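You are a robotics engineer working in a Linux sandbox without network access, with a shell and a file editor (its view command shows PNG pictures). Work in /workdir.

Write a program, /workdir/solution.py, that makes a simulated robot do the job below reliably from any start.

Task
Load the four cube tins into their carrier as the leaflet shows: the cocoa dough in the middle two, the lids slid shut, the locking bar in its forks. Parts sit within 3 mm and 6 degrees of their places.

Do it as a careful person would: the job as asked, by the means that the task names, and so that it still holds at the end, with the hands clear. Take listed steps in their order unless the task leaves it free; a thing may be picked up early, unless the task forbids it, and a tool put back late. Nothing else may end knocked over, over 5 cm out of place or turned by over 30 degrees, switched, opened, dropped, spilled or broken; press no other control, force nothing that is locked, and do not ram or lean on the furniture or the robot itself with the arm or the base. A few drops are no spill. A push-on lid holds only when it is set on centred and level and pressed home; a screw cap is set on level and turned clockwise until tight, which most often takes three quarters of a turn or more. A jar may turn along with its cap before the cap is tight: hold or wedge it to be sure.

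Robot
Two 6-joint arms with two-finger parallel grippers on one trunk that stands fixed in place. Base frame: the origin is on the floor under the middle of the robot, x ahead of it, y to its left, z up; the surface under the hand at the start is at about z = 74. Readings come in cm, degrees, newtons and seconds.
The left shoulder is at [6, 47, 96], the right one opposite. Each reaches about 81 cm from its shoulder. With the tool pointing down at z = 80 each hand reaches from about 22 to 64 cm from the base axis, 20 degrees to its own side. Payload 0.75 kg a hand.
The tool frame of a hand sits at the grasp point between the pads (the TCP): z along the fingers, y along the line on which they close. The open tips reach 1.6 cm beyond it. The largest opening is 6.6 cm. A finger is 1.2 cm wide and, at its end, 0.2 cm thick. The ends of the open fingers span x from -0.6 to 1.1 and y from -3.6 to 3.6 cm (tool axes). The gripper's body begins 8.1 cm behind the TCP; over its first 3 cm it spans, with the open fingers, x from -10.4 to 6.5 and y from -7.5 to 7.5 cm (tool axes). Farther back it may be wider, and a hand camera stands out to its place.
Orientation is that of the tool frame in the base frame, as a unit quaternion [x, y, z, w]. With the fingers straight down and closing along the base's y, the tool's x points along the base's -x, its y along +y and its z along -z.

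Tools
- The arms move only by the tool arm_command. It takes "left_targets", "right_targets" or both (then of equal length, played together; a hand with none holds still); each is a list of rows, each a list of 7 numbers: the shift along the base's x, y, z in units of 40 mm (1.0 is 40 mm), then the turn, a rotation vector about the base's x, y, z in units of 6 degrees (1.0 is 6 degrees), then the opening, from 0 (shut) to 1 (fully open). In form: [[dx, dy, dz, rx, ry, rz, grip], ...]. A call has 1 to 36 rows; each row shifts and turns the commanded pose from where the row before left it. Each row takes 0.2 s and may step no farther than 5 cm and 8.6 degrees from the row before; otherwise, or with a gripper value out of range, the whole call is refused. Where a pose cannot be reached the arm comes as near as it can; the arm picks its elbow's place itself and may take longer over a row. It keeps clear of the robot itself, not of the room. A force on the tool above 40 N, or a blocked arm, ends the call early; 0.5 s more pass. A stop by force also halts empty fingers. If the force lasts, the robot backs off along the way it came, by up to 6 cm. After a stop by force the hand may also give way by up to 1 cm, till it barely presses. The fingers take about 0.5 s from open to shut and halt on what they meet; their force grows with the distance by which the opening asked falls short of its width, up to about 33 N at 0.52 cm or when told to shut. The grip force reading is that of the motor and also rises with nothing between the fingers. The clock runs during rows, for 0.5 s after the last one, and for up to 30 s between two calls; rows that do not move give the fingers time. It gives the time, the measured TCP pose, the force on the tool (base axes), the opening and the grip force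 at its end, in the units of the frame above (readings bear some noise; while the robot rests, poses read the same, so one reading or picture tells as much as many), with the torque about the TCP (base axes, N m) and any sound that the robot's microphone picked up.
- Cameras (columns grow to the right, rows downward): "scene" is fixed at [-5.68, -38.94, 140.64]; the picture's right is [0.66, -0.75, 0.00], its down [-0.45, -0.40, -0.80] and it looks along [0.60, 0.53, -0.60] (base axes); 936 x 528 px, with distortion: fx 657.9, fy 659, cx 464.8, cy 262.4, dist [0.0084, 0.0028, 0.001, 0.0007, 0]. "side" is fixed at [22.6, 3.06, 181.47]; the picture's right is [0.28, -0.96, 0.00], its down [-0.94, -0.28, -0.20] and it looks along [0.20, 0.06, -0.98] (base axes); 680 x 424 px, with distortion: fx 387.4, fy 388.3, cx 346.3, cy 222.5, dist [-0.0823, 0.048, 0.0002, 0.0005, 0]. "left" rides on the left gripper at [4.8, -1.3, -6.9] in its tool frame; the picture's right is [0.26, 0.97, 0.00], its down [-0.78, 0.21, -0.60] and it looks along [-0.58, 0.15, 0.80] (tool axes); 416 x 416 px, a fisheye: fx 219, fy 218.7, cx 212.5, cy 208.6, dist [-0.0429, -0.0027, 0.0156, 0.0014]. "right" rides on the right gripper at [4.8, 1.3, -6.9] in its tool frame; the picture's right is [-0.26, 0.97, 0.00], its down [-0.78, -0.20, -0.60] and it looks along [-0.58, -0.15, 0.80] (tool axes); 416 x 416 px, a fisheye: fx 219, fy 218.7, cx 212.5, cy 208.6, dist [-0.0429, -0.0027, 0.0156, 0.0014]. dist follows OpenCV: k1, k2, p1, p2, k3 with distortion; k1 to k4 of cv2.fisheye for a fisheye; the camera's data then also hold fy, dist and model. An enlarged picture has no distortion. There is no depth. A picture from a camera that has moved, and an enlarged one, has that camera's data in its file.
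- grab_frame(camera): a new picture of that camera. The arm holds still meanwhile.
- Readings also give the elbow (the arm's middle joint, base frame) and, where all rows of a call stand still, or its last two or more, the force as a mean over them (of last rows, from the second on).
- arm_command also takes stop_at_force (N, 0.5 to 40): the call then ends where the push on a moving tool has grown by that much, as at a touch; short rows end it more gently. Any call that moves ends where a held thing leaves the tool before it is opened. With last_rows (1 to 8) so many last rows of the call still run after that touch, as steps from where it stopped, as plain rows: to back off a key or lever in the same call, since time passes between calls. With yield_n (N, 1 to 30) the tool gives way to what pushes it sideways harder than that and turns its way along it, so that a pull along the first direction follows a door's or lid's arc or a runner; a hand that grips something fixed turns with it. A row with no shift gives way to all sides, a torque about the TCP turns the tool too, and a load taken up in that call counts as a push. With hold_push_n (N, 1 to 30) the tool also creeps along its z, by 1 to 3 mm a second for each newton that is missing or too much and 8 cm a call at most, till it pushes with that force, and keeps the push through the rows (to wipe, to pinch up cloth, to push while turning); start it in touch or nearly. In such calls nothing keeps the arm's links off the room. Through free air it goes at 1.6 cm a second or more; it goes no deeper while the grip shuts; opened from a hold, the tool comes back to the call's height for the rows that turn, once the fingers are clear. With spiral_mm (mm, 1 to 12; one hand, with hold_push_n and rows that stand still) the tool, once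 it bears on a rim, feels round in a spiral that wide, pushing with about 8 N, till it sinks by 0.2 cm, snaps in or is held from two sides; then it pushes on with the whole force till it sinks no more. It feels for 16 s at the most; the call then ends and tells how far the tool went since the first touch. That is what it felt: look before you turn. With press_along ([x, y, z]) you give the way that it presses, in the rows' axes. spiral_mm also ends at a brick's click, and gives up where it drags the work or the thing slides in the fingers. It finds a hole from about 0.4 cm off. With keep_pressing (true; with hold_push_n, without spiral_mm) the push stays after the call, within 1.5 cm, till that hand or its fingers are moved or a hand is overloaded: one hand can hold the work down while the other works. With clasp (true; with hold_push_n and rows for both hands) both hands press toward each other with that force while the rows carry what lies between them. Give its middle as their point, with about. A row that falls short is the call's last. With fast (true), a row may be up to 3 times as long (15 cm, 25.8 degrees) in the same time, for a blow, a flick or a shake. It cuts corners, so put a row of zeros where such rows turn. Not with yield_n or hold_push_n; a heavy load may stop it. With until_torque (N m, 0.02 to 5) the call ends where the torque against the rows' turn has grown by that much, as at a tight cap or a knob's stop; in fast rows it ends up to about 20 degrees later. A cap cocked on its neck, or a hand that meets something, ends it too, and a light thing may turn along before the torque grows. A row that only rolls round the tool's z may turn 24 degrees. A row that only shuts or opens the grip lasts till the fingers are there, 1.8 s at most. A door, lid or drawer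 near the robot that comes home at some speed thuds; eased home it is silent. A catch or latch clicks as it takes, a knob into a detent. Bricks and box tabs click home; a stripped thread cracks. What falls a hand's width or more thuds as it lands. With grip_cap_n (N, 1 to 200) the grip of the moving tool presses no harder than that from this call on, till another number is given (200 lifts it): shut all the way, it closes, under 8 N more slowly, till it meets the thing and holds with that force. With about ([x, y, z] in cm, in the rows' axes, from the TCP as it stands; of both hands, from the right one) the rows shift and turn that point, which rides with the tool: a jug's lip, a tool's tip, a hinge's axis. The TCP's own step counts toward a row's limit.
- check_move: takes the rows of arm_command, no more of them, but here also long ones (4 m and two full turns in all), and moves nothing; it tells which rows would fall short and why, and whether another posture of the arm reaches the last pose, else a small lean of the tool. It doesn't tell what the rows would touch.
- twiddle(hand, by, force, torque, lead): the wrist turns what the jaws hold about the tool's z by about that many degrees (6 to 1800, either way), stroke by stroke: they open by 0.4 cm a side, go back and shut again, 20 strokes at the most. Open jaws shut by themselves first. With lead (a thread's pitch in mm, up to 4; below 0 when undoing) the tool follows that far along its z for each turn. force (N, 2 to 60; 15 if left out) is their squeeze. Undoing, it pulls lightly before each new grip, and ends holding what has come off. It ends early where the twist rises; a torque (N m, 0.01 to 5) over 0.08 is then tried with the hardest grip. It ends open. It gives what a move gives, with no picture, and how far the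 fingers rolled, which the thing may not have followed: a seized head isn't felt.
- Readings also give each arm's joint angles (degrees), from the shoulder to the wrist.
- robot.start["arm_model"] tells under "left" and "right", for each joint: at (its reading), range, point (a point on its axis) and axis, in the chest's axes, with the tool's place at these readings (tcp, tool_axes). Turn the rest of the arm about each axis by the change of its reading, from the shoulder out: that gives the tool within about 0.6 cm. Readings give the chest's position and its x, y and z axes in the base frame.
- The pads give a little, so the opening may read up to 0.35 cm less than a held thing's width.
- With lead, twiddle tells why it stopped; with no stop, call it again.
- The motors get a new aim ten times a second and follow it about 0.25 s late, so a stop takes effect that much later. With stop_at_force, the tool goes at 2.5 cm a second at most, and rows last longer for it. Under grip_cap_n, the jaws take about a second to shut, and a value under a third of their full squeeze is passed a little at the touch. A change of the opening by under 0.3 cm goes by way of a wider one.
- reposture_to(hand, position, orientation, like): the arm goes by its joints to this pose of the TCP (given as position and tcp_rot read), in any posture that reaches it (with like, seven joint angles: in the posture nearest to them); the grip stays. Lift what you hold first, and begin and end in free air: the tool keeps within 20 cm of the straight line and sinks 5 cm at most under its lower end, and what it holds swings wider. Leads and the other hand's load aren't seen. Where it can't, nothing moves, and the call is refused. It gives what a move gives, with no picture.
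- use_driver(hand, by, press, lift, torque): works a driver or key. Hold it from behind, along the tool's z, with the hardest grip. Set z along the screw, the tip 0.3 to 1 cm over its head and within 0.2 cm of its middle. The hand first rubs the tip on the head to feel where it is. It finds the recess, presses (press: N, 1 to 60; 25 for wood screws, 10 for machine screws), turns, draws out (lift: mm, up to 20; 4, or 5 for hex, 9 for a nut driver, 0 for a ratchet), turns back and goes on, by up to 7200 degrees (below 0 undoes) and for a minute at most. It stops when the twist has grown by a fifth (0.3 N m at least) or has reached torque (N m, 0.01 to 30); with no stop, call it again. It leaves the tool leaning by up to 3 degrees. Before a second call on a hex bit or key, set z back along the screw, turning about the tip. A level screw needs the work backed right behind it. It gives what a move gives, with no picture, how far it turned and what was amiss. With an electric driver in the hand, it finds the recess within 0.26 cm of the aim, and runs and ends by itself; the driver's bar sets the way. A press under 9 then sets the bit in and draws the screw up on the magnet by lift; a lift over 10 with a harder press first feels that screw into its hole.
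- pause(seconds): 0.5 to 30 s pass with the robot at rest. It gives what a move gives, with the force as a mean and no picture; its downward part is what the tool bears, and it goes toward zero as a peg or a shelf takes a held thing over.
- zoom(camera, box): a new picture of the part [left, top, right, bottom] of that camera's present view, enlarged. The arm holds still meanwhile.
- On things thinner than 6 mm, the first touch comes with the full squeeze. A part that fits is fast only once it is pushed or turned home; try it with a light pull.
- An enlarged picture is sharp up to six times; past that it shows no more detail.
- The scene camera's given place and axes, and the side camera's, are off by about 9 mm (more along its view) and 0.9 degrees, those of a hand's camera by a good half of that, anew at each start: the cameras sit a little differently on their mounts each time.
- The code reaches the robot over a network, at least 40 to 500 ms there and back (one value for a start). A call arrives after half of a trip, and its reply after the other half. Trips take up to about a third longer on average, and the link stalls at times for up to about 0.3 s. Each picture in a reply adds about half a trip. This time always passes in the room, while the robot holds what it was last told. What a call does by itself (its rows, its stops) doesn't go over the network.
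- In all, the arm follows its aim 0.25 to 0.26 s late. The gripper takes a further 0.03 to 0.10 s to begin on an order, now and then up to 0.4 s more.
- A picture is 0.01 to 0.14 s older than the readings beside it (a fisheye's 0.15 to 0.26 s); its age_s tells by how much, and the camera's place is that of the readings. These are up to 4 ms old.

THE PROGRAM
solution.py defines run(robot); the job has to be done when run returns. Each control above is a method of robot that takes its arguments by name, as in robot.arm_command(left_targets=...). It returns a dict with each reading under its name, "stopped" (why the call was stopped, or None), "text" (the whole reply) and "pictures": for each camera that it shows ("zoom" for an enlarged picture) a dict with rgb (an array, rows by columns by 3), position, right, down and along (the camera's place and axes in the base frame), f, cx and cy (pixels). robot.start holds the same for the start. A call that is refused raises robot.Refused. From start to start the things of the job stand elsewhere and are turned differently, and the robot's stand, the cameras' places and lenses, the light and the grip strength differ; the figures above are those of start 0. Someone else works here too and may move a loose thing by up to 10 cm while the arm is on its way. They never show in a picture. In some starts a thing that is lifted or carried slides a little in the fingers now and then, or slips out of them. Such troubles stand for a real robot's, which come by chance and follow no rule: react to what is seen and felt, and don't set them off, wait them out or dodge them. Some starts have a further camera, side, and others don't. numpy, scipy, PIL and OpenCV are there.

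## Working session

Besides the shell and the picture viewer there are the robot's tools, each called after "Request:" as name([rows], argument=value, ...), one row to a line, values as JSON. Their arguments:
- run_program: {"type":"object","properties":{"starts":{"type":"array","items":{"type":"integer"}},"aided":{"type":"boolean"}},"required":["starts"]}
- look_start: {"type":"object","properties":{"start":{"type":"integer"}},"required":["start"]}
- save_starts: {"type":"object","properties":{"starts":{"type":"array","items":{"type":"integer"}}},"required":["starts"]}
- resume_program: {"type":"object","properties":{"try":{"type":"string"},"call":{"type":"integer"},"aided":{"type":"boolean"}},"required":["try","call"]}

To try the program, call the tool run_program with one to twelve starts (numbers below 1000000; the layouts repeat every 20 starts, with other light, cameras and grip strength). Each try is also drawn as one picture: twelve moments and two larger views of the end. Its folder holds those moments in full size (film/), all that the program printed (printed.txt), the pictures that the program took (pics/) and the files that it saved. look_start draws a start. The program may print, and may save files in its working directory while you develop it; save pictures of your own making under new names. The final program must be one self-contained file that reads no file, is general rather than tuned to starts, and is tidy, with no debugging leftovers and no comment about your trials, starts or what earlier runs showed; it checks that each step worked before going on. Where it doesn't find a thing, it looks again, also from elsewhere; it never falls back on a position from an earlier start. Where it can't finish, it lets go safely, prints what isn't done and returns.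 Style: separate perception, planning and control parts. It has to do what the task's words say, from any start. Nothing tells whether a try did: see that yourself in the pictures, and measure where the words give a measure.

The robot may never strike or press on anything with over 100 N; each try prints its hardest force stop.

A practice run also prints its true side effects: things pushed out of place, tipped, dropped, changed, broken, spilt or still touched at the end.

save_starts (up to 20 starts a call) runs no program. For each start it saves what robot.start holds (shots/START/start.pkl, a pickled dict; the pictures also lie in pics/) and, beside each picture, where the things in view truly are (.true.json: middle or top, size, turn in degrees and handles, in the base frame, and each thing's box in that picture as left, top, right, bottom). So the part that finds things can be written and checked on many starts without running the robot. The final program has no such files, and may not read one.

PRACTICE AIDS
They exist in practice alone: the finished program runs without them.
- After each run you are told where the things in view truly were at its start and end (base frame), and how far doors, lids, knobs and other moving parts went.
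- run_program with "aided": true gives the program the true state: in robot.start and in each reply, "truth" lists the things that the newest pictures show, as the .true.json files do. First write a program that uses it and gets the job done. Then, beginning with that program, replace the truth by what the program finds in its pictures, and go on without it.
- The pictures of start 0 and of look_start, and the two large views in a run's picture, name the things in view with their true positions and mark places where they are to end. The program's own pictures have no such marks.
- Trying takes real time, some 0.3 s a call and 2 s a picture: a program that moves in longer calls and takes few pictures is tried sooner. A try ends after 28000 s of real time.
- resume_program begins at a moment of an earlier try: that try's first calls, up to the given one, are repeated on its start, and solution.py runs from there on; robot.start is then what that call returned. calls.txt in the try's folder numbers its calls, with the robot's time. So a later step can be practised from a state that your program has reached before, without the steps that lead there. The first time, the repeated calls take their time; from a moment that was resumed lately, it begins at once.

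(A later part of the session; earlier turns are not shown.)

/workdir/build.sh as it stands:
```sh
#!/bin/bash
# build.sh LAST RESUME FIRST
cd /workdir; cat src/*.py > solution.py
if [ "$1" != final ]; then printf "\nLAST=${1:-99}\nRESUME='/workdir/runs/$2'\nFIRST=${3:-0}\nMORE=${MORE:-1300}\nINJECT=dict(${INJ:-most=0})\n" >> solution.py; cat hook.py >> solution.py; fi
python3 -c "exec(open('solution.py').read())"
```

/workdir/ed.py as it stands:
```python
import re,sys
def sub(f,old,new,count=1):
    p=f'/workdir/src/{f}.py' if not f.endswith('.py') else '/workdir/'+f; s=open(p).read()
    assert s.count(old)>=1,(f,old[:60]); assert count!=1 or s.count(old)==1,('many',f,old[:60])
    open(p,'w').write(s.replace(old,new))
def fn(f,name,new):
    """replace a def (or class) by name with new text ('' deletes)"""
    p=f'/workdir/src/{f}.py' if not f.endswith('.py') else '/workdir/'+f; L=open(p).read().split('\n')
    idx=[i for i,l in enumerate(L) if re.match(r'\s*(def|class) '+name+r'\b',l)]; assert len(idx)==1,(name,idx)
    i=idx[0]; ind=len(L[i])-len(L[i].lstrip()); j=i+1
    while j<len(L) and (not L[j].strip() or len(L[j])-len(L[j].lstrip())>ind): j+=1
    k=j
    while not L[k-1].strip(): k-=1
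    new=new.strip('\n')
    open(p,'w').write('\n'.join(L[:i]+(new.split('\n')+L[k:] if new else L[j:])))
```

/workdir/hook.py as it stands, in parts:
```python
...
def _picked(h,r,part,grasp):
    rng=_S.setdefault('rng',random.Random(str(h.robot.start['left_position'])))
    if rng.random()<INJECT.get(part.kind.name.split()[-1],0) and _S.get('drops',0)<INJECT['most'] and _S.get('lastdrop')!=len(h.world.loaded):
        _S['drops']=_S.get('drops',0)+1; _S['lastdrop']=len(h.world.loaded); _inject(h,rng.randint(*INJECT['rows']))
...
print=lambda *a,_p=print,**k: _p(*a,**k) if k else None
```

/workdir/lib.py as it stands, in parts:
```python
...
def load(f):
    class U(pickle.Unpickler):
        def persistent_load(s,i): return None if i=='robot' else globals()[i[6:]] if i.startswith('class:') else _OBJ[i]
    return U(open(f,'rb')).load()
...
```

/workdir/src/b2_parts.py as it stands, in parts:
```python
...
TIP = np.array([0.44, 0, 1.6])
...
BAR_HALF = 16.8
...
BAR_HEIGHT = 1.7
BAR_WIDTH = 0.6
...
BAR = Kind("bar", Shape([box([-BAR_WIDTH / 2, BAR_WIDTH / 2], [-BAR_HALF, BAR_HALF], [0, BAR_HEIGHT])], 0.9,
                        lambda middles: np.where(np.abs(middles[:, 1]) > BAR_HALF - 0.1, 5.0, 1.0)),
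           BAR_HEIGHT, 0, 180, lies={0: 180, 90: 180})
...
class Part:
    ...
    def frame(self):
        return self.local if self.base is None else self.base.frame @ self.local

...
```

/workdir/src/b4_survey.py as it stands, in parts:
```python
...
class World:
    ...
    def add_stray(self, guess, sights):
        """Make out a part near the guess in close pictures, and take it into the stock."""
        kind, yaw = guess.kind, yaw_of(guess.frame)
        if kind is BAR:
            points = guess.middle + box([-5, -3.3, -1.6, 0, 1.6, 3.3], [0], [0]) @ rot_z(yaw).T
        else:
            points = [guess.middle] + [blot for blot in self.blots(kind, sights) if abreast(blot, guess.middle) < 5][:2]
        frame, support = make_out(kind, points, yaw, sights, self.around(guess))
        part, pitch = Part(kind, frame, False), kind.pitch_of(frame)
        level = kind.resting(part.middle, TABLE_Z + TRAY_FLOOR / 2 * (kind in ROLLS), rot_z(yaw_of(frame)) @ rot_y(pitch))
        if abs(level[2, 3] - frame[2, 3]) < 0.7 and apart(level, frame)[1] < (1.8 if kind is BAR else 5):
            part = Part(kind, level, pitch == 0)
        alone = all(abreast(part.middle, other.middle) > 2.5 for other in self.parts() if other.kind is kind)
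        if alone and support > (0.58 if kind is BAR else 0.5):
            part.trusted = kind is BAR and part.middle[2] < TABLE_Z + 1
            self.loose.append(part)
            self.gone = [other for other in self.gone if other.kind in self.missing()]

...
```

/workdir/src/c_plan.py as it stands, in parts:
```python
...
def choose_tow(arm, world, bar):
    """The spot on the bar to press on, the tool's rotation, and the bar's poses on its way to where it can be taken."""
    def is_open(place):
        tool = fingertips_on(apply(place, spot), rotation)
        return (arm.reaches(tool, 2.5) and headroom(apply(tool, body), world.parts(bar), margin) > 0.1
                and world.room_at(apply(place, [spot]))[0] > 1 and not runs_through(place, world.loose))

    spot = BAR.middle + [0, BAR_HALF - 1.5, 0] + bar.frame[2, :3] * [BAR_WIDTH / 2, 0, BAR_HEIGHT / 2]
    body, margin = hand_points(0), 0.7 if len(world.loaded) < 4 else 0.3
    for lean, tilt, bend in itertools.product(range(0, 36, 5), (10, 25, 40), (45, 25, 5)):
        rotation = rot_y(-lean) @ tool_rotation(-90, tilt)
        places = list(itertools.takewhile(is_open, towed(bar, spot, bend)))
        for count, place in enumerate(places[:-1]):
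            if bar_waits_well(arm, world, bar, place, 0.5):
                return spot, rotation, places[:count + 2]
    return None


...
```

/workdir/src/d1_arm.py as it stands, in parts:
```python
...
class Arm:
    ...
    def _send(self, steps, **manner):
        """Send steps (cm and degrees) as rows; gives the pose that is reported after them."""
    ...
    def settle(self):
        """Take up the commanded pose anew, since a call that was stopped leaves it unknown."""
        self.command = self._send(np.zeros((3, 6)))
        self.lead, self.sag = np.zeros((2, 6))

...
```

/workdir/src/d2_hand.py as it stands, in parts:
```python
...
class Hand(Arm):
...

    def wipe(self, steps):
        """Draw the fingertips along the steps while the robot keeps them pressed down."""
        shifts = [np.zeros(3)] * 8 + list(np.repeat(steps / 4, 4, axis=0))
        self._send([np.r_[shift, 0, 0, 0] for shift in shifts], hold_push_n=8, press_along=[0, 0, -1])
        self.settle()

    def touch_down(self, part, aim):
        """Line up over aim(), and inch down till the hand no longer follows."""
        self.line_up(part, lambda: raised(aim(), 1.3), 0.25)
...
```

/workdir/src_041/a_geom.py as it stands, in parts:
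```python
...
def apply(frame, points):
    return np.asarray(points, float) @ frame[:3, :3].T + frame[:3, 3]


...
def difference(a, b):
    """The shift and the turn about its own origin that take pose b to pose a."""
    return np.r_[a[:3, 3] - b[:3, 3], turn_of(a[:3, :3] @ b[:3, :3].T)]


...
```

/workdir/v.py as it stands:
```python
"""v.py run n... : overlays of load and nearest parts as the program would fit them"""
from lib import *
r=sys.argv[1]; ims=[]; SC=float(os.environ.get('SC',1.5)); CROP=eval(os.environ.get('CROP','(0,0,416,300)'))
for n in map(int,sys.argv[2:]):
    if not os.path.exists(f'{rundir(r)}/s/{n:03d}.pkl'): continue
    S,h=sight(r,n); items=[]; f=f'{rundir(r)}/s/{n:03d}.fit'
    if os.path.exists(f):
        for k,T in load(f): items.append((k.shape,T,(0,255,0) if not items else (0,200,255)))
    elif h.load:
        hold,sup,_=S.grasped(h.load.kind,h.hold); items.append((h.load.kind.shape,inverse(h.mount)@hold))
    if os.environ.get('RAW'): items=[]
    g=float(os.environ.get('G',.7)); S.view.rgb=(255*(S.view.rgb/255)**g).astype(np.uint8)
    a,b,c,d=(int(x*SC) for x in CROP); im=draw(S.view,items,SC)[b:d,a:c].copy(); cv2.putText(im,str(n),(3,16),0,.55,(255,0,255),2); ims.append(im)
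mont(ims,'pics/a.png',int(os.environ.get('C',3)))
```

Request:
resume_program(try="041_start28", call=117, aided=true)

```text
start 28: the program ran to its end; ended at 483 s after 57 calls; force stops 0; side effects: none; picture: runs/043_start28/film.png
truly, at the start (base frame, cm): tin carrier middle [62.1, 16.4, 77.2], turned -89.0 degrees; cube tin middle [44.4, 40.4, 76.7], turned -82.0 degrees; frozen plain dough roll middle [44.8, 26.6, 76.4], turned -105.0 degrees; sliding lid middle [41.7, -5.4, 75.4], turned -98.0 degrees; cube tin middle [40.2, 51.0, 76.7], turned -118.0 degrees; frozen cocoa dough roll middle [41.2, 13.1, 76.4], turned -35.0 degrees; sliding lid middle [38.3, -15.2, 75.4], turned -66.0 degrees; cube tin middle [59.0, 40.8, 76.7], turned -73.0 degrees; frozen cocoa dough roll middle [39.5, 6.3, 76.4], turned 35.0 degrees; sliding lid middle [66.1, -9.6, 75.4], turned -75.0 degrees; cube tin middle [56.1, 50.0, 76.7], turned -108.0 degrees; frozen plain dough roll middle [43.0, 19.8, 76.4], turned 105.0 degrees; sliding lid middle [57.3, -10.3, 75.4], turned -89.0 degrees; locking bar middle [69.3, 13.2, 74.8], turned -89.0 degrees; dough tray middle [42.1, 16.5, 74.4], turned -105.0 degrees; valve cage middle [46.5, -28.5, 75.5], turned -90.0 degrees
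truly, at the end (base frame, cm): tin carrier middle [60.0, 17.2, 77.2], turned -95.0 degrees; cube tin middle [44.4, 40.4, 76.7], turned -82.0 degrees; frozen plain dough roll middle [44.8, 26.6, 76.4], turned -105.0 degrees; sliding lid middle [41.7, -5.4, 75.4], turned -98.0 degrees; cube tin middle [40.2, 51.0, 76.7], turned -118.0 degrees; frozen cocoa dough roll middle [41.2, 13.1, 76.4], turned -35.0 degrees; sliding lid middle [38.3, -15.2, 75.4], turned -66.0 degrees; cube tin middle [59.0, 40.8, 76.7], turned -73.0 degrees; frozen cocoa dough roll middle [39.5, 6.3, 76.4], turned 35.0 degrees; sliding lid middle [66.1, -9.6, 75.4], turned -75.0 degrees; cube tin middle [56.1, 50.0, 76.7], turned -108.0 degrees; frozen plain dough roll middle [43.0, 19.8, 76.4], turned 105.0 degrees; sliding lid middle [57.3, -10.3, 75.4], turned -89.0 degrees; locking bar middle [67.3, 27.2, 74.3], turned -92.0 degrees; valve cage middle [46.5, -28.5, 75.5], turned -90.0 degrees; filling spout middle [45.9, -40.7, 76.7], turned -90.0 degrees
```

```bash
cd /workdir; ./lg 043 | head -60
```

```text
043_start28
[117] == tow_bar 0 t 0 real 160
[118] l grip .0 -> .0
[124] l bar x3 .62 tip [-1.00 14.99 .80]
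[137] == start_afresh 0 t 367.5 real 183
[143] SETBACK the left hand did not get where it was sent
[143] == start_afresh 0 t 376.9 real 187
[173] STRAY bar [67.63 27.34 72.90] lean 90 sup .64 true [67.3, 27.2, 74.3] 90
[174] survey missing []
[174] == load_tin 0 t 483.1 real 297
```

```bash
cd /workdir && export OMP_NUM_THREADS=1; cat > t61.py <<'E'
from lib import *
for r,ns in (('043_start28',(137,143,174)),):
  for n in ns:
    j=load(f'runs/{r}/state{n}.pkl')[1]; h=j.left
    print(n,h.motors,apply(h.tool,TIP),'sag',h.sag,'cmd',difference(h.command,h.reading))
E
python3 t61.py; sed -n 122,145p runs/043_start28/calls.txt | tr '\n' ';'; ls runs/043_start28/film; python3 v.py 043_start28 120 122 124
```

```text
137 [ -20.40   63.38   47.97   33.04   72.47 -128.54] [ 63.29  56.66  73.81] sag [ 0.00  0.00  0.00  0.00  0.00  0.00] cmd [ 0.30  0.10  0.20 -1.09 -1.58  0.08]
143 [ -25.48   54.57   44.60   30.00   84.45 -121.81] [ 61.48  61.97  84.11] sag [ 0.00  0.00  0.00  0.00  0.00  0.00] cmd [ 2.14 -4.48  3.52 -1.52 -4.77 -4.43]
174 [  9.96 -15.02 120.87  -0.37  62.61   9.35] [ 36.28  42.01  97.45] sag [ 0.49  0.47  1.94  2.28  1.35 -1.08] cmd [-0.72 -0.80 -1.86 -3.79 -1.85  0.39]
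122 337.2 s grab_frame;123 340.2 s arm_command;124 340.3 s grab_frame;125 341.7 s arm_command;126 342.7 s arm_command;127 343.7 s arm_command;128 344.7 s arm_command;129 345.7 s arm_command;130 346.7 s arm_command;131 347.7 s arm_command;132 348.7 s arm_command;133 349.7 s arm_command;134 350.7 s arm_command;135 358.5 s arm_command;136 366.3 s arm_command;137 367.5 s arm_command;138 368.7 s arm_command;139 369.7 s arm_command;140 372.2 s arm_command;141 373.2 s arm_command;142 374.4 s arm_command;143 376.9 s arm_command;144 378.2 s arm_command;145 379.1 s arm_command;00_0s.png
01_21s.png
02_45s.png
03_86s.png
04_104s.png
05_130s.png
06_188s.png
07_221s.png
08_296s.png
09_340s.png
10_401s.png
11_483s.png
```

View /workdir/pics/a.png

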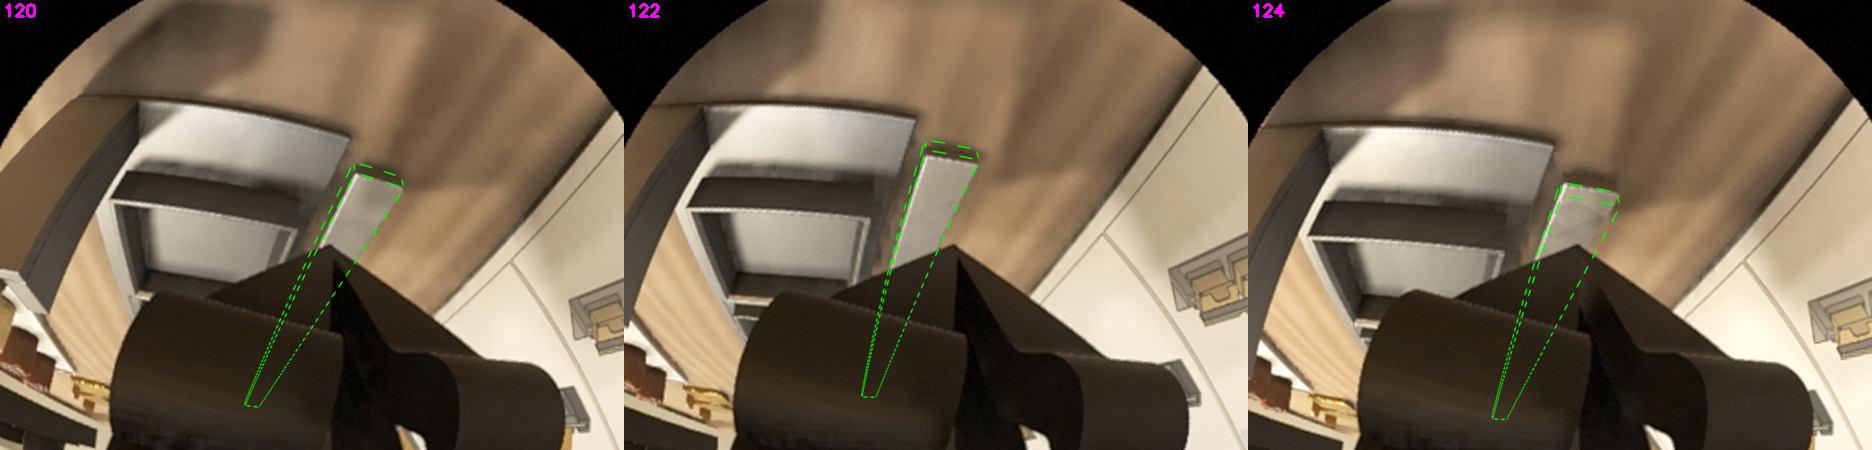

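```bash
cd /workdir && python3 - <<'E'
from ed import *
fn('d2_hand','wipe','''
    def wipe(self, steps):
        """Draw the fingertips along the steps while the robot keeps them pressed down, and lift them."""
        shifts = [np.zeros(3)] * 5 + list(np.repeat(steps / 2, 2, axis=0))
        self._send([np.r_[shift, 0, 0, 0] for shift in shifts], hold_push_n=4, press_along=[0, 0, -1])
        self._send([np.r_[0, 0, 0.5, 0, 0, 0]] * 8)
        self.settle()
''')
sub('c_plan','''    spot = BAR.middle + [0, BAR_HALF - 1.5, 0] + bar.frame[2, :3] * [BAR_WIDTH / 2, 0, BAR_HEIGHT / 2]
''','')
sub('c_plan','''    for lean, tilt, bend in itertools.product(range(0, 36, 5), (10, 25, 40), (45, 25, 5)):
''','''    for inset, lean, tilt, bend in itertools.product((3.5, 1.5), range(0, 36, 5), (10, 25, 40), (45, 25, 5)):
        spot = BAR.middle + [0, BAR_HALF - inset, 0] + bar.frame[2, :3] * [BAR_WIDTH / 2, 0, BAR_HEIGHT / 2]
''')
sub('b4_survey','if abs(level[2, 3] - frame[2, 3]) < 0.7 and','if frame[2, 3] < level[2, 3] + 0.7 and')
E
MORE=45 ./build.sh 99 041_start28/state117.pkl,041_start29/state161.pkl,041_start32/state113.pkl
```

```text
(no output)
```

Request:
resume_program(try="041_start28", call=117, aided=true)

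```text
start 28: the program ran to its end; ended at 470 s after 51 calls; force stops 0; side effects: none; picture: runs/044_start28/film.png
truly, at the start (base frame, cm): tin carrier middle [62.1, 16.4, 77.2], turned -89.0 degrees; cube tin middle [44.4, 40.4, 76.7], turned -82.0 degrees; frozen plain dough roll middle [44.8, 26.6, 76.4], turned -105.0 degrees; sliding lid middle [41.7, -5.4, 75.4], turned -98.0 degrees; cube tin middle [40.2, 51.0, 76.7], turned -118.0 degrees; frozen cocoa dough roll middle [41.2, 13.1, 76.4], turned -35.0 degrees; sliding lid middle [38.3, -15.2, 75.4], turned -66.0 degrees; cube tin middle [59.0, 40.8, 76.7], turned -73.0 degrees; frozen cocoa dough roll middle [39.5, 6.3, 76.4], turned 35.0 degrees; sliding lid middle [66.1, -9.6, 75.4], turned -75.0 degrees; cube tin middle [56.1, 50.0, 76.7], turned -108.0 degrees; frozen plain dough roll middle [43.0, 19.8, 76.4], turned 105.0 degrees; sliding lid middle [57.3, -10.3, 75.4], turned -89.0 degrees; locking bar middle [69.3, 13.2, 74.8], turned -89.0 degrees; dough tray middle [42.1, 16.5, 74.4], turned -105.0 degrees; valve cage middle [46.5, -28.5, 75.5], turned -90.0 degrees
truly, at the end (base frame, cm): tin carrier middle [60.0, 17.2, 77.2], turned -95.0 degrees; cube tin middle [44.4, 40.4, 76.7], turned -82.0 degrees; frozen plain dough roll middle [44.8, 26.6, 76.4], turned -105.0 degrees; sliding lid middle [41.7, -5.4, 75.4], turned -98.0 degrees; cube tin middle [40.2, 51.0, 76.7], turned -118.0 degrees; frozen cocoa dough roll middle [41.2, 13.1, 76.4], turned -35.0 degrees; sliding lid middle [38.3, -15.2, 75.4], turned -66.0 degrees; cube tin middle [59.0, 40.8, 76.7], turned -73.0 degrees; frozen cocoa dough roll middle [39.5, 6.3, 76.4], turned 35.0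 degrees; sliding lid middle [66.1, -9.6, 75.4], turned -75.0 degrees; cube tin middle [56.1, 50.0, 76.7], turned -108.0 degrees; frozen plain dough roll middle [43.0, 19.8, 76.4], turned 105.0 degrees; sliding lid middle [57.3, -10.3, 75.4], turned -89.0 degrees; locking bar middle [64.7, 45.6, 74.3], turned -80.0 degrees; valve cage middle [46.5, -28.5, 75.5], turned -90.0 degrees; filling spout middle [45.9, -40.7, 76.7], turned -90.0 degrees
```

```bash
cd /workdir; ./lg 044 | head -60
```

```text
044_start28
[117] == tow_bar 0 t 0 real 11
[118] l grip .0 -> .0
[124] l bar x3 .57 tip [-1.63 14.82 .75]
[137] == start_afresh 0 t 362.0 real 39
[167] STRAY bar [64.43 45.73 74.45] lean 90 sup .75 true [64.7, 45.6, 74.3] 90
[168] survey missing []
[168] == load_tin 0 t 469.5 real 142
```

```bash
cd /workdir && python3 - <<'E'
from ed import *
sub('hook.py',"INJECT.get(part.kind.name.split()[-1],0)","INJECT.get('lock' if len(h.world.loaded)==12 else part.kind.name.split()[-1],0)")
E
INJ="lock=.6,most=1,rows=(1,14)" MORE=1200 ./build.sh 99
```

```text
(no output)
```

Request:
run_program(starts=[33,34,35,36,37,38,39,40,44,47,48,50], aided=true)

```text
start 33: the program ran to its end; ended at 1203 s after 674 calls; force stops 0; side effects: none; picture: runs/045_start33/film.png
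truly, at the start (base frame, cm): tin carrier middle [62.0, 17.1, 77.2], turned -88.0 degrees; cube tin middle [44.6, 38.0, 76.7], turned -63.0 degrees; frozen plain dough roll middle [44.1, 26.2, 76.4], turned -97.0 degrees; sliding lid middle [39.5, -5.9, 75.4], turned -103.0 degrees; cube tin middle [45.6, 48.3, 76.7], turned -74.0 degrees; frozen cocoa dough roll middle [42.4, 12.3, 76.4], turned -27.0 degrees; sliding lid middle [40.4, -15.0, 75.4], turned -92.0 degrees; cube tin middle [64.5, 40.5, 76.7], turned -79.0 degrees; frozen cocoa dough roll middle [41.5, 5.3, 76.4], turned 43.0 degrees; sliding lid middle [51.4, -5.7, 75.4], turned -84.0 degrees; cube tin middle [57.0, 51.4, 76.7], turned -114.0 degrees; frozen plain dough roll middle [43.3, 19.2, 76.4], turned 113.0 degrees; sliding lid middle [66.8, -10.0, 75.4], turned -67.0 degrees; locking bar middle [70.1, 17.5, 74.8], turned -87.0 degrees; dough tray middle [42.8, 15.8, 74.4], turned -97.0 degrees; valve cage middle [46.5, -28.5, 75.5], turned -90.0 degrees
truly, at the end (base frame, cm): tin carrier middle [59.6, 18.1, 77.2], turned -95.0 degrees; cube tin middle [59.1, 6.6, 77.1], turned -95.0 degrees; frozen plain dough roll middle [59.2, 6.6, 76.7], turned -104.0 degrees; sliding lid middle [58.9, 6.6, 80.5], turned -95.0 degrees; cube tin middle [59.8, 14.2, 77.1], turned -95.0 degrees; frozen cocoa dough roll middle [59.8, 14.3, 76.7], turned -59.0 degrees; sliding lid middle [60.4, 21.8, 80.5], turned -93.0 degrees; cube tin middle [61.2, 29.3, 77.1], turned -95.0 degrees; frozen cocoa dough roll middle [60.4, 21.9, 76.7], turned 13.0 degrees; sliding lid middle [59.6, 14.2, 80.5], turned -95.0 degrees; cube tin middle [60.5, 21.8, 77.1], turned -95.0 degrees; frozen plain dough roll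 middle [61.3, 29.3, 76.7], turned 83.0 degrees; sliding lid middle [61.0, 29.3, 80.5], turned -95.0 degrees; locking bar middle [56.4, 18.5, 79.2], turned -95.0 degrees; valve cage middle [46.5, -28.5, 75.5], turned -90.0 degrees; filling spout middle [45.9, -40.7, 76.7], turned -90.0 degrees

start 34: the program ran to its end; ended at 935 s after 357 calls; force stops 0; side effects: none; picture: runs/045_start34/film.png
truly, at the start (base frame, cm): tin carrier middle [62.6, 17.1, 77.2], turned -87.0 degrees; cube tin middle [40.6, 40.1, 76.7], turned -73.0 degrees; frozen plain dough roll middle [37.2, 29.3, 76.4], turned -74.0 degrees; sliding lid middle [47.7, -2.3, 75.4], turned -96.0 degrees; cube tin middle [47.6, 54.0, 76.7], turned -79.0 degrees; frozen cocoa dough roll middle [41.1, 15.8, 76.4], turned -4.0 degrees; sliding lid middle [38.0, -9.2, 75.4], turned -118.0 degrees; cube tin middle [58.4, 39.7, 76.7], turned -84.0 degrees; frozen cocoa dough roll middle [43.1, 9.1, 76.4], turned 66.0 degrees; sliding lid middle [59.4, -5.8, 75.4], turned -81.0 degrees; cube tin middle [59.7, 51.8, 76.7], turned -84.0 degrees; frozen plain dough roll middle [39.2, 22.5, 76.4], turned 136.0 degrees; sliding lid middle [49.8, -11.0, 75.4], turned -91.0 degrees; locking bar middle [70.4, 22.5, 74.8], turned -90.0 degrees; valve cage middle [46.5, -28.5, 75.5], turned -90.0 degrees; valve ball middle [48.5, -36.1, 75.5], turned -90.0 degrees
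truly, at the end (base frame, cm): tin carrier middle [60.6, 17.0, 77.2], turned -93.0 degrees; cube tin middle [40.6, 40.1, 76.7], turned -73.0 degrees; frozen plain dough roll middle [37.2, 29.3, 76.4], turned -74.0 degrees; sliding lid middle [47.7, -2.3, 75.4], turned -96.0 degrees; cube tin middle [47.6, 54.0, 76.7], turned -79.0 degrees; frozen cocoa dough roll middle [41.1, 15.8, 76.4], turned -4.0 degrees; sliding lid middle [38.0, -9.2, 75.4], turned -118.0 degrees; cube tin middle [58.4, 39.7, 76.7], turned -84.0 degrees; frozen cocoa dough roll middle [43.1, 9.1, 76.4], turned 66.0 degrees; sliding lid middle [59.4, -5.8, 75.4], turned -81.0 degrees; cube tin middle [59.7, 51.8, 76.7], turned -84.0 degrees; frozen plain dough roll middle [39.2, 22.5, 76.4], turned 136.0 degrees; sliding lid middle [49.8, -11.0, 75.4], turned -91.0 degrees; locking bar middle [70.4, 22.5, 74.8], turned -90.0 degrees; valve cage middle [46.5, -28.5, 75.5], turned -90.0 degrees; filling spout middle [45.9, -40.7, 76.7], turned -90.0 degrees

start 35: the program ran to its end; ended at 1731 s after 839 calls; force stops 0; side effects: none; picture: runs/045_start35/film.png
truly, at the start (base frame, cm): tin carrier middle [56.3, 17.4, 77.2], turned -85.0 degrees; cube tin middle [42.8, 36.2, 76.7], turned -80.0 degrees; frozen plain dough roll middle [42.4, 25.0, 76.4], turned -102.0 degrees; sliding lid middle [43.3, -6.9, 75.4], turned -96.0 degrees; cube tin middle [47.7, 52.1, 76.7], turned -124.0 degrees; frozen cocoa dough roll middle [39.4, 11.3, 76.4], turned -32.0 degrees; sliding lid middle [40.5, -17.1, 75.4], turned -121.0 degrees; cube tin middle [65.6, 43.6, 76.7], turned -70.0 degrees; frozen cocoa dough roll middle [37.9, 4.5, 76.4], turned 38.0 degrees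; sliding lid middle [55.9, -6.8, 75.4], turned -88.0 degrees; cube tin middle [58.6, 52.9, 76.7], turned -64.0 degrees; frozen plain dough roll middle [40.9, 18.1, 76.4], turned 108.0 degrees; sliding lid middle [54.8, -15.6, 75.4], turned -95.0 degrees; locking bar middle [67.1, 12.6, 74.8], turned -84.0 degrees; dough tray middle [40.1, 14.7, 74.4], turned -102.0 degrees; valve cage middle [46.5, -28.5, 75.5], turned -90.0 degrees
truly, at the end (base frame, cm): tin carrier middle [56.3, 17.4, 77.2], turned -85.0 degrees; cube tin middle [57.9, 6.1, 77.1], turned -85.0 degrees; frozen plain dough roll middle [58.0, 6.1, 76.7], turned -118.0 degrees; sliding lid middle [57.8, 6.0, 80.5], turned -85.0 degrees; cube tin middle [57.2, 13.6, 77.1], turned -85.0 degrees; frozen cocoa dough roll middle [57.3, 13.6, 76.7], turned -53.0 degrees; sliding lid middle [57.1, 13.6, 80.5], turned -85.0 degrees; cube tin middle [55.9, 28.9, 77.1], turned -85.0 degrees; frozen cocoa dough roll middle [56.5, 21.3, 76.7], turned 18.0 degrees; sliding lid middle [56.4, 21.1, 80.5], turned -85.0 degrees; cube tin middle [56.6, 21.2, 77.1], turned -85.0 degrees; frozen plain dough roll middle [55.8, 28.8, 76.7], turned 84.0 degrees; sliding lid middle [55.8, 28.9, 80.5], turned -85.0 degrees; locking bar middle [53.1, 17.2, 79.2], turned -85.0 degrees; valve cage middle [46.5, -28.5, 75.5], turned -90.0 degrees; filling spout middle [45.9, -40.7, 76.7], turned -90.0 degrees

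start 36: the program ran to its end; ended at 1320 s after 600 calls; force stops 0; side effects: none; picture: runs/045_start36/film.png
truly, at the start (base frame, cm): tin carrier middle [56.7, 16.8, 77.2], turned -90.0 degrees; cube tin middle [47.4, 38.2, 76.7], turned -83.0 degrees; frozen plain dough roll middle [38.5, 24.1, 76.4], turned -71.0 degrees; sliding lid middle [45.2, -7.3, 75.4], turned -89.0 degrees; cube tin middle [43.6, 50.1, 76.7], turned -114.0 degrees; frozen cocoa dough roll middle [43.0, 10.9, 76.4], turned -1.0 degrees; sliding lid middle [35.2, -11.9, 75.4], turned -103.0 degrees; cube tin middle [65.6, 44.9, 76.7], turned -93.0 degrees; frozen cocoa dough roll middle [45.2, 4.2, 76.4], turned 69.0 degrees; sliding lid middle [55.8, -6.6, 75.4], turned -100.0 degrees; cube tin middle [55.1, 53.1, 76.7], turned -82.0 degrees; frozen plain dough roll middle [40.7, 17.5, 76.4], turned 139.0 degrees; sliding lid middle [66.1, -15.0, 75.4], turned -82.0 degrees; locking bar middle [64.3, 9.5, 74.8], turned -88.0 degrees; valve cage middle [46.5, -28.5, 75.5], turned -90.0 degrees; valve ball middle [48.5, -36.1, 75.5], turned -90.0 degrees
truly, at the end (base frame, cm): tin carrier middle [57.0, 16.7, 77.2], turned -90.0 degrees; cube tin middle [57.5, 12.9, 77.1], turned -90.0 degrees; frozen plain dough roll middle [57.5, 5.3, 76.7], turned -116.0 degrees; sliding lid middle [57.4, 12.9, 80.5], turned -90.0 degrees; cube tin middle [57.5, 5.3, 77.1], turned -90.0 degrees; frozen cocoa dough roll middle [57.4, 13.0, 76.7], turned -27.0 degrees; sliding lid middle [57.3, 5.2, 80.5], turned -90.0 degrees; cube tin middle [57.6, 28.1, 77.1], turned -90.0 degrees; frozen cocoa dough roll middle [57.5, 20.5, 76.7], turned 42.0 degrees; sliding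 lid middle [57.4, 20.5, 80.5], turned -90.0 degrees; cube tin middle [57.6, 20.5, 77.1], turned -90.0 degrees; frozen plain dough roll middle [57.6, 28.0, 76.7], turned 113.0 degrees; sliding lid middle [57.5, 28.0, 80.5], turned -90.0 degrees; locking bar middle [53.7, 16.7, 79.2], turned -90.0 degrees; valve cage middle [46.5, -28.5, 75.5], turned -90.0 degrees; filling spout middle [45.9, -40.7, 76.7], turned -90.0 degrees

start 37: the program ran to its end; ended at 1731 s after 871 calls; force stops 0; side effects: none; picture: runs/045_start37/film.png
truly, at the start (base frame, cm): tin carrier middle [61.1, 16.8, 77.2], turned -91.0 degrees; cube tin middle [40.2, 37.5, 76.7], turned -97.0 degrees; frozen plain dough roll middle [44.9, 25.0, 76.4], turned -106.0 degrees; sliding lid middle [43.2, -5.6, 75.4], turned -81.0 degrees; cube tin middle [44.3, 51.8, 76.7], turned -68.0 degrees; frozen cocoa dough roll middle [41.1, 11.5, 76.4], turned -36.0 degrees; sliding lid middle [45.6, -18.2, 75.4], turned -105.0 degrees; cube tin middle [64.8, 40.2, 76.7], turned -90.0 degrees; frozen cocoa dough roll middle [39.2, 4.8, 76.4], turned 34.0 degrees; sliding lid middle [63.2, -5.6, 75.4], turned -90.0 degrees; cube tin middle [62.0, 48.8, 76.7], turned -84.0 degrees; frozen plain dough roll middle [43.0, 18.3, 76.4], turned 104.0 degrees; sliding lid middle [67.3, -18.5, 75.4], turned -92.0 degrees; locking bar middle [71.3, 26.2, 74.8], turned -89.0 degrees; dough tray middle [42.1, 14.9, 74.4], turned -106.0 degrees; valve cage middle [46.5, -28.5, 75.5], turned -90.0 degrees
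truly, at the end (base frame, cm): tin carrier middle [59.7, 17.5, 77.2], turned -96.0 degrees; cube tin middle [59.8, 13.7, 77.1], turned -96.0 degrees; frozen plain dough roll middle [59.0, 6.1, 76.7], turned -112.0 degrees; sliding lid middle [58.9, 6.1, 80.5], turned -96.0 degrees; cube tin middle [60.7, 21.2, 77.1], turned -96.0 degrees; sliding lid middle [59.7, 13.6, 80.5], turned -96.0 degrees; cube tin middle [59.0, 6.1, 77.1], turned 174.0 degrees; frozen cocoa dough roll middle [60.7, 21.2, 76.7], turned 3.0 degrees; sliding lid middle [60.6, 21.3, 80.5], turned -95.0 degrees; cube tin middle [61.4, 28.8, 77.1], turned -96.0 degrees; sliding lid middle [61.3, 28.8, 80.5], turned -96.0 degrees; locking bar middle [56.5, 18.0, 79.2], turned -96.0 degrees; valve cage middle [46.5, -28.5, 75.5], turned -90.0 degrees; filling spout middle [45.9, -40.7, 76.7], turned -90.0 degrees; valve ball middle [48.5, -36.1, 75.5], turned -90.0 degrees; jam hopper middle [60.0, -41.0, 79.2], turned -90.0 degrees

start 38: the program ran to its end; ended at 1125 s after 610 calls; force stops 0; side effects: none; picture: runs/045_start38/film.png
truly, at the start (base frame, cm): tin carrier middle [56.4, 17.2, 77.2], turned -95.0 degrees; cube tin middle [41.2, 38.0, 76.7], turned -68.0 degrees; frozen plain dough roll middle [40.3, 25.2, 76.4], turned -92.0 degrees; sliding lid middle [41.2, -6.3, 75.4], turned -90.0 degrees; cube tin middle [39.7, 50.7, 76.7], turned -122.0 degrees; frozen cocoa dough roll middle [39.9, 11.2, 76.4], turned -22.0 degrees; sliding lid middle [47.2, -17.6, 75.4], turned -85.0 degrees; cube tin middle [65.1, 44.1, 76.7], turned -113.0 degrees; frozen cocoa dough roll middle [39.8, 4.2, 76.4], turned 48.0 degrees; sliding lid middle [54.0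, -6.6, 75.4], turned -84.0 degrees; cube tin middle [54.6, 44.2, 76.7], turned -105.0 degrees; frozen plain dough roll middle [40.1, 18.2, 76.4], turned 118.0 degrees; sliding lid middle [59.1, -17.1, 75.4], turned -97.0 degrees; locking bar middle [67.2, 12.5, 74.8], turned -88.0 degrees; valve cage middle [46.5, -28.5, 75.5], turned -90.0 degrees; dough tray middle [40.0, 14.7, 74.4], turned -92.0 degrees
truly, at the end (base frame, cm): tin carrier middle [56.5, 17.1, 77.2], turned -95.0 degrees; cube tin middle [56.8, 13.2, 77.1], turned -94.0 degrees; frozen plain dough roll middle [56.1, 5.8, 76.7], turned -121.0 degrees; sliding lid middle [56.1, 5.6, 80.5], turned -95.0 degrees; cube tin middle [56.2, 5.7, 77.1], turned -95.0 degrees; frozen cocoa dough roll middle [56.8, 13.3, 76.7], turned -49.0 degrees; sliding lid middle [57.1, 20.8, 80.5], turned -95.0 degrees; cube tin middle [58.0, 28.4, 77.1], turned -95.0 degrees; frozen cocoa dough roll middle [57.4, 20.9, 76.7], turned 19.0 degrees; sliding lid middle [56.7, 13.2, 80.5], turned -94.0 degrees; cube tin middle [57.4, 20.8, 77.1], turned -94.0 degrees; frozen plain dough roll middle [57.8, 28.3, 76.7], turned 89.0 degrees; sliding lid middle [57.9, 28.3, 80.5], turned -94.0 degrees; locking bar middle [53.3, 17.4, 79.2], turned -95.0 degrees; valve cage middle [46.5, -28.5, 75.5], turned -90.0 degrees; filling spout middle [45.9, -40.7, 76.7], turned -90.0 degrees

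start 39: the program ran to its end; ended at 1545 s after 896 calls; force stops 0; side effects: none; picture: runs/045_start39/film.png
truly, at the start (base frame, cm): tin carrier middle [61.1, 16.7, 77.2], turned -91.0 degrees; cube tin middle [45.2, 38.5, 76.7], turned -78.0 degrees; frozen plain dough roll middle [46.0, 27.7, 76.4], turned -79.0 degrees; sliding lid middle [42.7, -4.5, 75.4], turned -104.0 degrees; cube tin middle [35.3, 38.6, 76.7], turned -71.0 degrees; frozen cocoa dough roll middle [48.7, 13.9, 76.4], turned -9.0 degrees; sliding lid middle [46.4, -16.5, 75.4], turned -100.0 degrees; cube tin middle [58.3, 39.1, 76.7], turned -87.0 degrees; frozen cocoa dough roll middle [50.0, 7.0, 76.4], turned 61.0 degrees; sliding lid middle [58.2, -6.2, 75.4], turned -92.0 degrees; cube tin middle [56.7, 51.5, 76.7], turned -81.0 degrees; frozen plain dough roll middle [47.3, 20.8, 76.4], turned 131.0 degrees; sliding lid middle [61.6, -17.4, 75.4], turned -97.0 degrees; locking bar middle [69.7, 14.4, 74.8], turned -93.0 degrees; dough tray middle [48.0, 17.4, 74.4], turned -79.0 degrees; valve cage middle [46.5, -28.5, 75.5], turned -90.0 degrees
truly, at the end (base frame, cm): tin carrier middle [60.6, 16.9, 77.2], turned -92.0 degrees; cube tin middle [61.4, 20.6, 77.1], turned -92.0 degrees; frozen plain dough roll middle [60.9, 5.4, 76.7], turned -86.0 degrees; sliding lid middle [60.6, 5.4, 80.5], turned -92.0 degrees; cube tin middle [61.1, 13.0, 77.1], turned -92.0 degrees; frozen cocoa dough roll middle [61.0, 13.1, 76.7], turned -36.0 degrees; sliding lid middle [61.3, 20.7, 80.5], turned -93.0 degrees; cube tin middle [60.8, 5.4, 77.1], turned -92.0 degrees; sliding lid middle [60.9, 13.0, 80.5], turned -92.0 degrees; cube tin middle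 [61.7, 28.2, 77.1], turned -92.0 degrees; frozen plain dough roll middle [61.6, 28.2, 76.7], turned 103.0 degrees; sliding lid middle [61.6, 28.2, 80.5], turned -92.0 degrees; locking bar middle [57.5, 17.0, 79.2], turned -92.0 degrees; valve cage middle [46.5, -28.5, 75.5], turned -90.0 degrees; filling spout middle [45.9, -40.7, 76.7], turned -90.0 degrees; valve ball middle [48.5, -36.1, 75.5], turned -90.0 degrees

start 40: the program ran to its end; ended at 1191 s after 654 calls; force stops 0; side effects: none; picture: runs/045_start40/film.png
truly, at the start (base frame, cm): tin carrier middle [60.7, 17.5, 77.2], turned -86.0 degrees; cube tin middle [43.7, 40.1, 76.7], turned -114.0 degrees; frozen plain dough roll middle [47.2, 25.8, 76.4], turned -85.0 degrees; sliding lid middle [42.2, -5.7, 75.4], turned -110.0 degrees; cube tin middle [47.6, 48.8, 76.7], turned -84.0 degrees; frozen cocoa dough roll middle [48.5, 11.8, 76.4], turned -15.0 degrees; sliding lid middle [40.8, -15.8, 75.4], turned -113.0 degrees; cube tin middle [54.4, 40.8, 76.7], turned -92.0 degrees; frozen cocoa dough roll middle [49.1, 4.8, 76.4], turned 55.0 degrees; sliding lid middle [64.9, -8.4, 75.4], turned -103.0 degrees; cube tin middle [57.4, 54.0, 76.7], turned -98.0 degrees; frozen plain dough roll middle [47.9, 18.8, 76.4], turned 125.0 degrees; sliding lid middle [53.2, -9.7, 75.4], turned -67.0 degrees; locking bar middle [68.6, 20.2, 74.8], turned -88.0 degrees; valve cage middle [46.5, -28.5, 75.5], turned -90.0 degrees; dough tray middle [48.2, 15.3, 74.4], turned -85.0 degrees
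truly, at the end (base frame, cm): tin carrier middle [58.9, 19.3, 77.2], turned -87.0 degrees; cube tin middle [59.7, 15.5, 77.1], turned -87.0 degrees; frozen plain dough roll middle [60.1, 7.8, 76.7], turned -108.0 degrees; sliding lid middle [60.0, 7.9, 80.5], turned -87.0 degrees; cube tin middle [59.3, 23.1, 77.1], turned -87.0 degrees; frozen cocoa dough roll middle [59.8, 15.5, 76.7], turned -37.0 degrees; sliding lid middle [59.6, 15.4, 80.5], turned -87.0 degrees; cube tin middle [58.8, 30.7, 77.1], turned -87.0 degrees; frozen cocoa dough roll middle [59.2, 23.2, 76.7], turned 59.0 degrees; sliding lid middle [58.7, 30.6, 80.5], turned -86.0 degrees; cube tin middle [60.1, 7.9, 77.1], turned -87.0 degrees; frozen plain dough roll middle [58.7, 30.8, 76.7], turned 105.0 degrees; sliding lid middle [59.2, 23.2, 80.5], turned -87.0 degrees; locking bar middle [55.7, 19.2, 79.2], turned -87.0 degrees; valve cage middle [46.5, -28.5, 75.5], turned -90.0 degrees; filling spout middle [45.9, -40.7, 76.7], turned -90.0 degrees

start 44: the program ran to its end; ended at 2032 s after 834 calls; force stops 0; side effects: none; picture: runs/045_start44/film.png
truly, at the start (base frame, cm): tin carrier middle [62.6, 16.8, 77.2], turned -89.0 degrees; cube tin middle [41.6, 39.1, 76.7], turned -106.0 degrees; frozen plain dough roll middle [49.0, 27.9, 76.4], turned -110.0 degrees; sliding lid middle [45.8, -5.1, 75.4], turned -119.0 degrees; cube tin middle [40.5, 50.9, 76.7], turned -123.0 degrees; frozen cocoa dough roll middle [44.3, 14.7, 76.4], turned -40.0 degrees; sliding lid middle [46.5, -16.0, 75.4], turned -68.0 degrees; cube tin middle [50.6, 39.2, 76.7], turned -88.0 degrees; frozen cocoa dough roll middle [41.9, 8.1, 76.4], turned 30.0 degrees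; sliding lid middle [58.0, -5.7, 75.4], turned -94.0 degrees; cube tin middle [64.7, 48.4, 76.7], turned -54.0 degrees; frozen plain dough roll middle [46.6, 21.3, 76.4], turned 100.0 degrees; sliding lid middle [62.8, -16.8, 75.4], turned -113.0 degrees; locking bar middle [69.8, 24.3, 74.8], turned -88.0 degrees; dough tray middle [45.4, 18.0, 74.4], turned -110.0 degrees; valve cage middle [46.5, -28.5, 75.5], turned -90.0 degrees
truly, at the end (base frame, cm): tin carrier middle [59.8, 18.2, 77.2], turned -97.0 degrees; cube tin middle [59.9, 14.3, 77.1], turned -97.0 degrees; frozen plain dough roll middle [59.0, 6.8, 76.7], turned -118.0 degrees; sliding lid middle [58.8, 6.8, 80.5], turned -98.0 degrees; cube tin middle [59.0, 6.8, 77.1], turned -97.0 degrees; frozen cocoa dough roll middle [60.0, 14.4, 76.7], turned -72.0 degrees; sliding lid middle [59.8, 14.3, 80.5], turned -97.0 degrees; cube tin middle [60.9, 22.0, 77.1], turned -97.0 degrees; frozen cocoa dough roll middle [60.9, 22.0, 76.7], turned -3.0 degrees; sliding lid middle [46.1, 45.3, 75.4], turned 88.0 degrees; cube tin middle [61.9, 29.5, 77.1], turned -97.0 degrees; frozen plain dough roll middle [62.2, 29.5, 76.7], turned 63.0 degrees; sliding lid middle [62.8, -16.8, 75.4], turned -113.0 degrees; locking bar middle [35.2, 24.1, 74.8], turned -89.0 degrees; valve cage middle [46.5, -28.5, 75.5], turned -90.0 degrees; filling spout middle [45.9, -40.7, 76.7], turned -90.0 degrees

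start 47: the program ran to its end; ended at 1671 s after 945 calls; force stops 0; side effects: none; picture: runs/045_start47/film.png
truly, at the start (base frame, cm): tin carrier middle [62.2, 17.7, 77.2], turned -89.0 degrees; cube tin middle [48.3, 39.2, 76.7], turned -101.0 degrees; frozen plain dough roll middle [40.2, 30.0, 76.4], turned -92.0 degrees; sliding lid middle [50.5, 3.6, 75.4], turned -106.0 degrees; cube tin middle [38.6, 41.0, 76.7], turned -61.0 degrees; frozen cocoa dough roll middle [39.8, 16.0, 76.4], turned -22.0 degrees; sliding lid middle [46.6, -20.6, 75.4], turned -95.0 degrees; cube tin middle [59.8, 39.6, 76.7], turned -90.0 degrees; frozen cocoa dough roll middle [39.5, 9.0, 76.4], turned 48.0 degrees; sliding lid middle [47.9, -7.1, 75.4], turned -102.0 degrees; cube tin middle [60.0, 50.0, 76.7], turned -116.0 degrees; frozen plain dough roll middle [40.0, 23.0, 76.4], turned 118.0 degrees; sliding lid middle [63.6, -13.4, 75.4], turned -103.0 degrees; locking bar middle [70.5, 17.0, 74.8], turned -90.0 degrees; valve cage middle [46.5, -28.5, 75.5], turned -90.0 degrees; valve ball middle [48.5, -36.1, 75.5], turned -90.0 degrees
truly, at the end (base frame, cm): tin carrier middle [61.2, 18.1, 77.2], turned -93.0 degrees; cube tin middle [61.6, 14.2, 77.1], turned -93.0 degrees; frozen plain dough roll middle [61.4, 6.6, 76.7], turned -144.0 degrees; sliding lid middle [61.0, 6.6, 80.5], turned -93.0 degrees; cube tin middle [61.1, 6.6, 77.1], turned -93.0 degrees; frozen cocoa dough roll middle [61.5, 14.2, 76.7], turned -51.0 degrees; sliding lid middle [61.8, 21.8, 80.5], turned -92.0 degrees; cube tin middle [62.2, 29.4, 77.1], turned 177.0 degrees; frozen cocoa dough roll middle [61.9, 21.8, 76.7], turned 21.0 degrees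; sliding lid middle [61.4, 14.2, 80.5], turned -95.0 degrees; cube tin middle [62.0, 21.8, 77.1], turned -93.0 degrees; frozen plain dough roll middle [62.3, 29.4, 76.7], turned 90.0 degrees; sliding lid middle [62.1, 29.4, 80.5], turned -93.0 degrees; locking bar middle [58.0, 18.3, 79.2], turned -93.0 degrees; valve cage middle [46.5, -28.5, 75.5], turned -90.0 degrees; filling spout middle [45.9, -40.7, 76.7], turned -90.0 degrees

start 48: the program ran to its end; ended at 1238 s after 670 calls; force stops 0; side effects: none; picture: runs/045_start48/film.png
truly, at the start (base frame, cm): tin carrier middle [62.1, 16.4, 77.2], turned -89.0 degrees; cube tin middle [44.4, 40.4, 76.7], turned -82.0 degrees; frozen plain dough roll middle [44.8, 26.6, 76.4], turned -105.0 degrees; sliding lid middle [41.7, -5.4, 75.4], turned -98.0 degrees; cube tin middle [40.2, 51.0, 76.7], turned -118.0 degrees; frozen cocoa dough roll middle [41.2, 13.1, 76.4], turned -35.0 degrees; sliding lid middle [38.3, -15.2, 75.4], turned -66.0 degrees; cube tin middle [59.0, 40.8, 76.7], turned -73.0 degrees; frozen cocoa dough roll middle [39.5, 6.3, 76.4], turned 35.0 degrees; sliding lid middle [66.1, -9.6, 75.4], turned -75.0 degrees; cube tin middle [56.1, 50.0, 76.7], turned -108.0 degrees; frozen plain dough roll middle [43.0, 19.8, 76.4], turned 105.0 degrees; sliding lid middle [57.3, -10.3, 75.4], turned -89.0 degrees; locking bar middle [69.3, 13.2, 74.8], turned -89.0 degrees; valve cage middle [46.5, -28.5, 75.5], turned -90.0 degrees; dough tray middle [42.1, 16.5, 74.4], turned -105.0 degrees
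truly, at the end (base frame, cm): tin carrier middle [56.8, 17.6, 77.2], turned -89.0 degrees; cube tin middle [57.5, 13.8, 77.1], turned -89.0 degrees; frozen plain dough roll middle [57.8, 6.0, 76.7], turned -129.0 degrees; sliding lid middle [57.5, 6.1, 80.5], turned -89.0 degrees; cube tin middle [57.6, 6.1, 77.1], turned -89.0 degrees; frozen cocoa dough roll middle [57.4, 13.9, 76.7], turned -61.0 degrees; sliding lid middle [57.4, 13.9, 80.5], turned -89.0 degrees; cube tin middle [57.2, 28.9, 77.1], turned -89.0 degrees; frozen cocoa dough roll middle [57.4, 21.5, 76.7], turned 12.0 degrees; sliding lid middle [57.1, 28.8, 80.5], turned -89.0 degrees; cube tin middle [57.3, 21.4, 77.1], turned -89.0 degrees; frozen plain dough roll middle [57.2, 28.8, 76.7], turned 82.0 degrees; sliding lid middle [57.0, 21.4, 80.5], turned -88.0 degrees; locking bar middle [53.6, 17.4, 79.2], turned -89.0 degrees; valve cage middle [46.5, -28.5, 75.5], turned -90.0 degrees; filling spout middle [45.9, -40.7, 76.7], turned -90.0 degrees

start 50: the program ran to its end; ended at 1478 s after 760 calls; force stops 0; side effects: none; picture: runs/045_start50/film.png
truly, at the start (base frame, cm): tin carrier middle [60.3, 17.3, 77.2], turned -83.0 degrees; cube tin middle [39.6, 37.8, 76.7], turned -88.0 degrees; frozen plain dough roll middle [43.3, 27.7, 76.4], turned -104.0 degrees; sliding lid middle [48.4, -5.6, 75.4], turned -89.0 degrees; cube tin middle [48.2, 38.6, 76.7], turned -85.0 degrees; frozen cocoa dough roll middle [40.0, 14.1, 76.4], turned -34.0 degrees; sliding lid middle [46.6, -17.0, 75.4], turned -117.0 degrees; cube tin middle [63.4, 40.8, 76.7], turned -103.0 degrees; frozen cocoa dough roll middle [38.4, 7.3, 76.4], turned 36.0 degrees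; sliding lid middle [56.7, -5.6, 75.4], turned -91.0 degrees; cube tin middle [69.7, 49.7, 76.7], turned -100.0 degrees; frozen plain dough roll middle [41.7, 20.9, 76.4], turned 106.0 degrees; sliding lid middle [57.6, -14.7, 75.4], turned -74.0 degrees; locking bar middle [70.3, 15.2, 74.8], turned -90.0 degrees; dough tray middle [40.8, 17.5, 74.4], turned -104.0 degrees; valve cage middle [46.5, -28.5, 75.5], turned -90.0 degrees
truly, at the end (base frame, cm): tin carrier middle [57.7, 18.3, 77.2], turned -90.0 degrees; cube tin middle [58.3, 14.4, 77.1], turned -89.0 degrees; frozen plain dough roll middle [58.4, 6.8, 76.7], turned -108.0 degrees; sliding lid middle [58.3, 6.8, 80.5], turned -90.0 degrees; cube tin middle [58.4, 6.8, 77.1], turned -90.0 degrees; frozen cocoa dough roll middle [58.3, 14.5, 76.7], turned -58.0 degrees; sliding lid middle [58.1, 22.0, 80.5], turned -90.0 degrees; cube tin middle [58.2, 22.0, 77.1], turned -90.0 degrees; frozen cocoa dough roll middle [58.2, 22.0, 76.7], turned 13.0 degrees; sliding lid middle [58.2, 14.4, 80.5], turned -90.0 degrees; cube tin middle [58.2, 29.6, 77.1], turned -90.0 degrees; sliding lid middle [58.1, 29.6, 80.5], turned -90.0 degrees; locking bar middle [54.5, 18.2, 79.2], turned -89.0 degrees; valve cage middle [46.5, -28.5, 75.5], turned -90.0 degrees; filling spout middle [45.9, -40.7, 76.7], turned -90.0 degrees; valve ball middle [48.5, -36.1, 75.5], turned -90.0 degrees
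```

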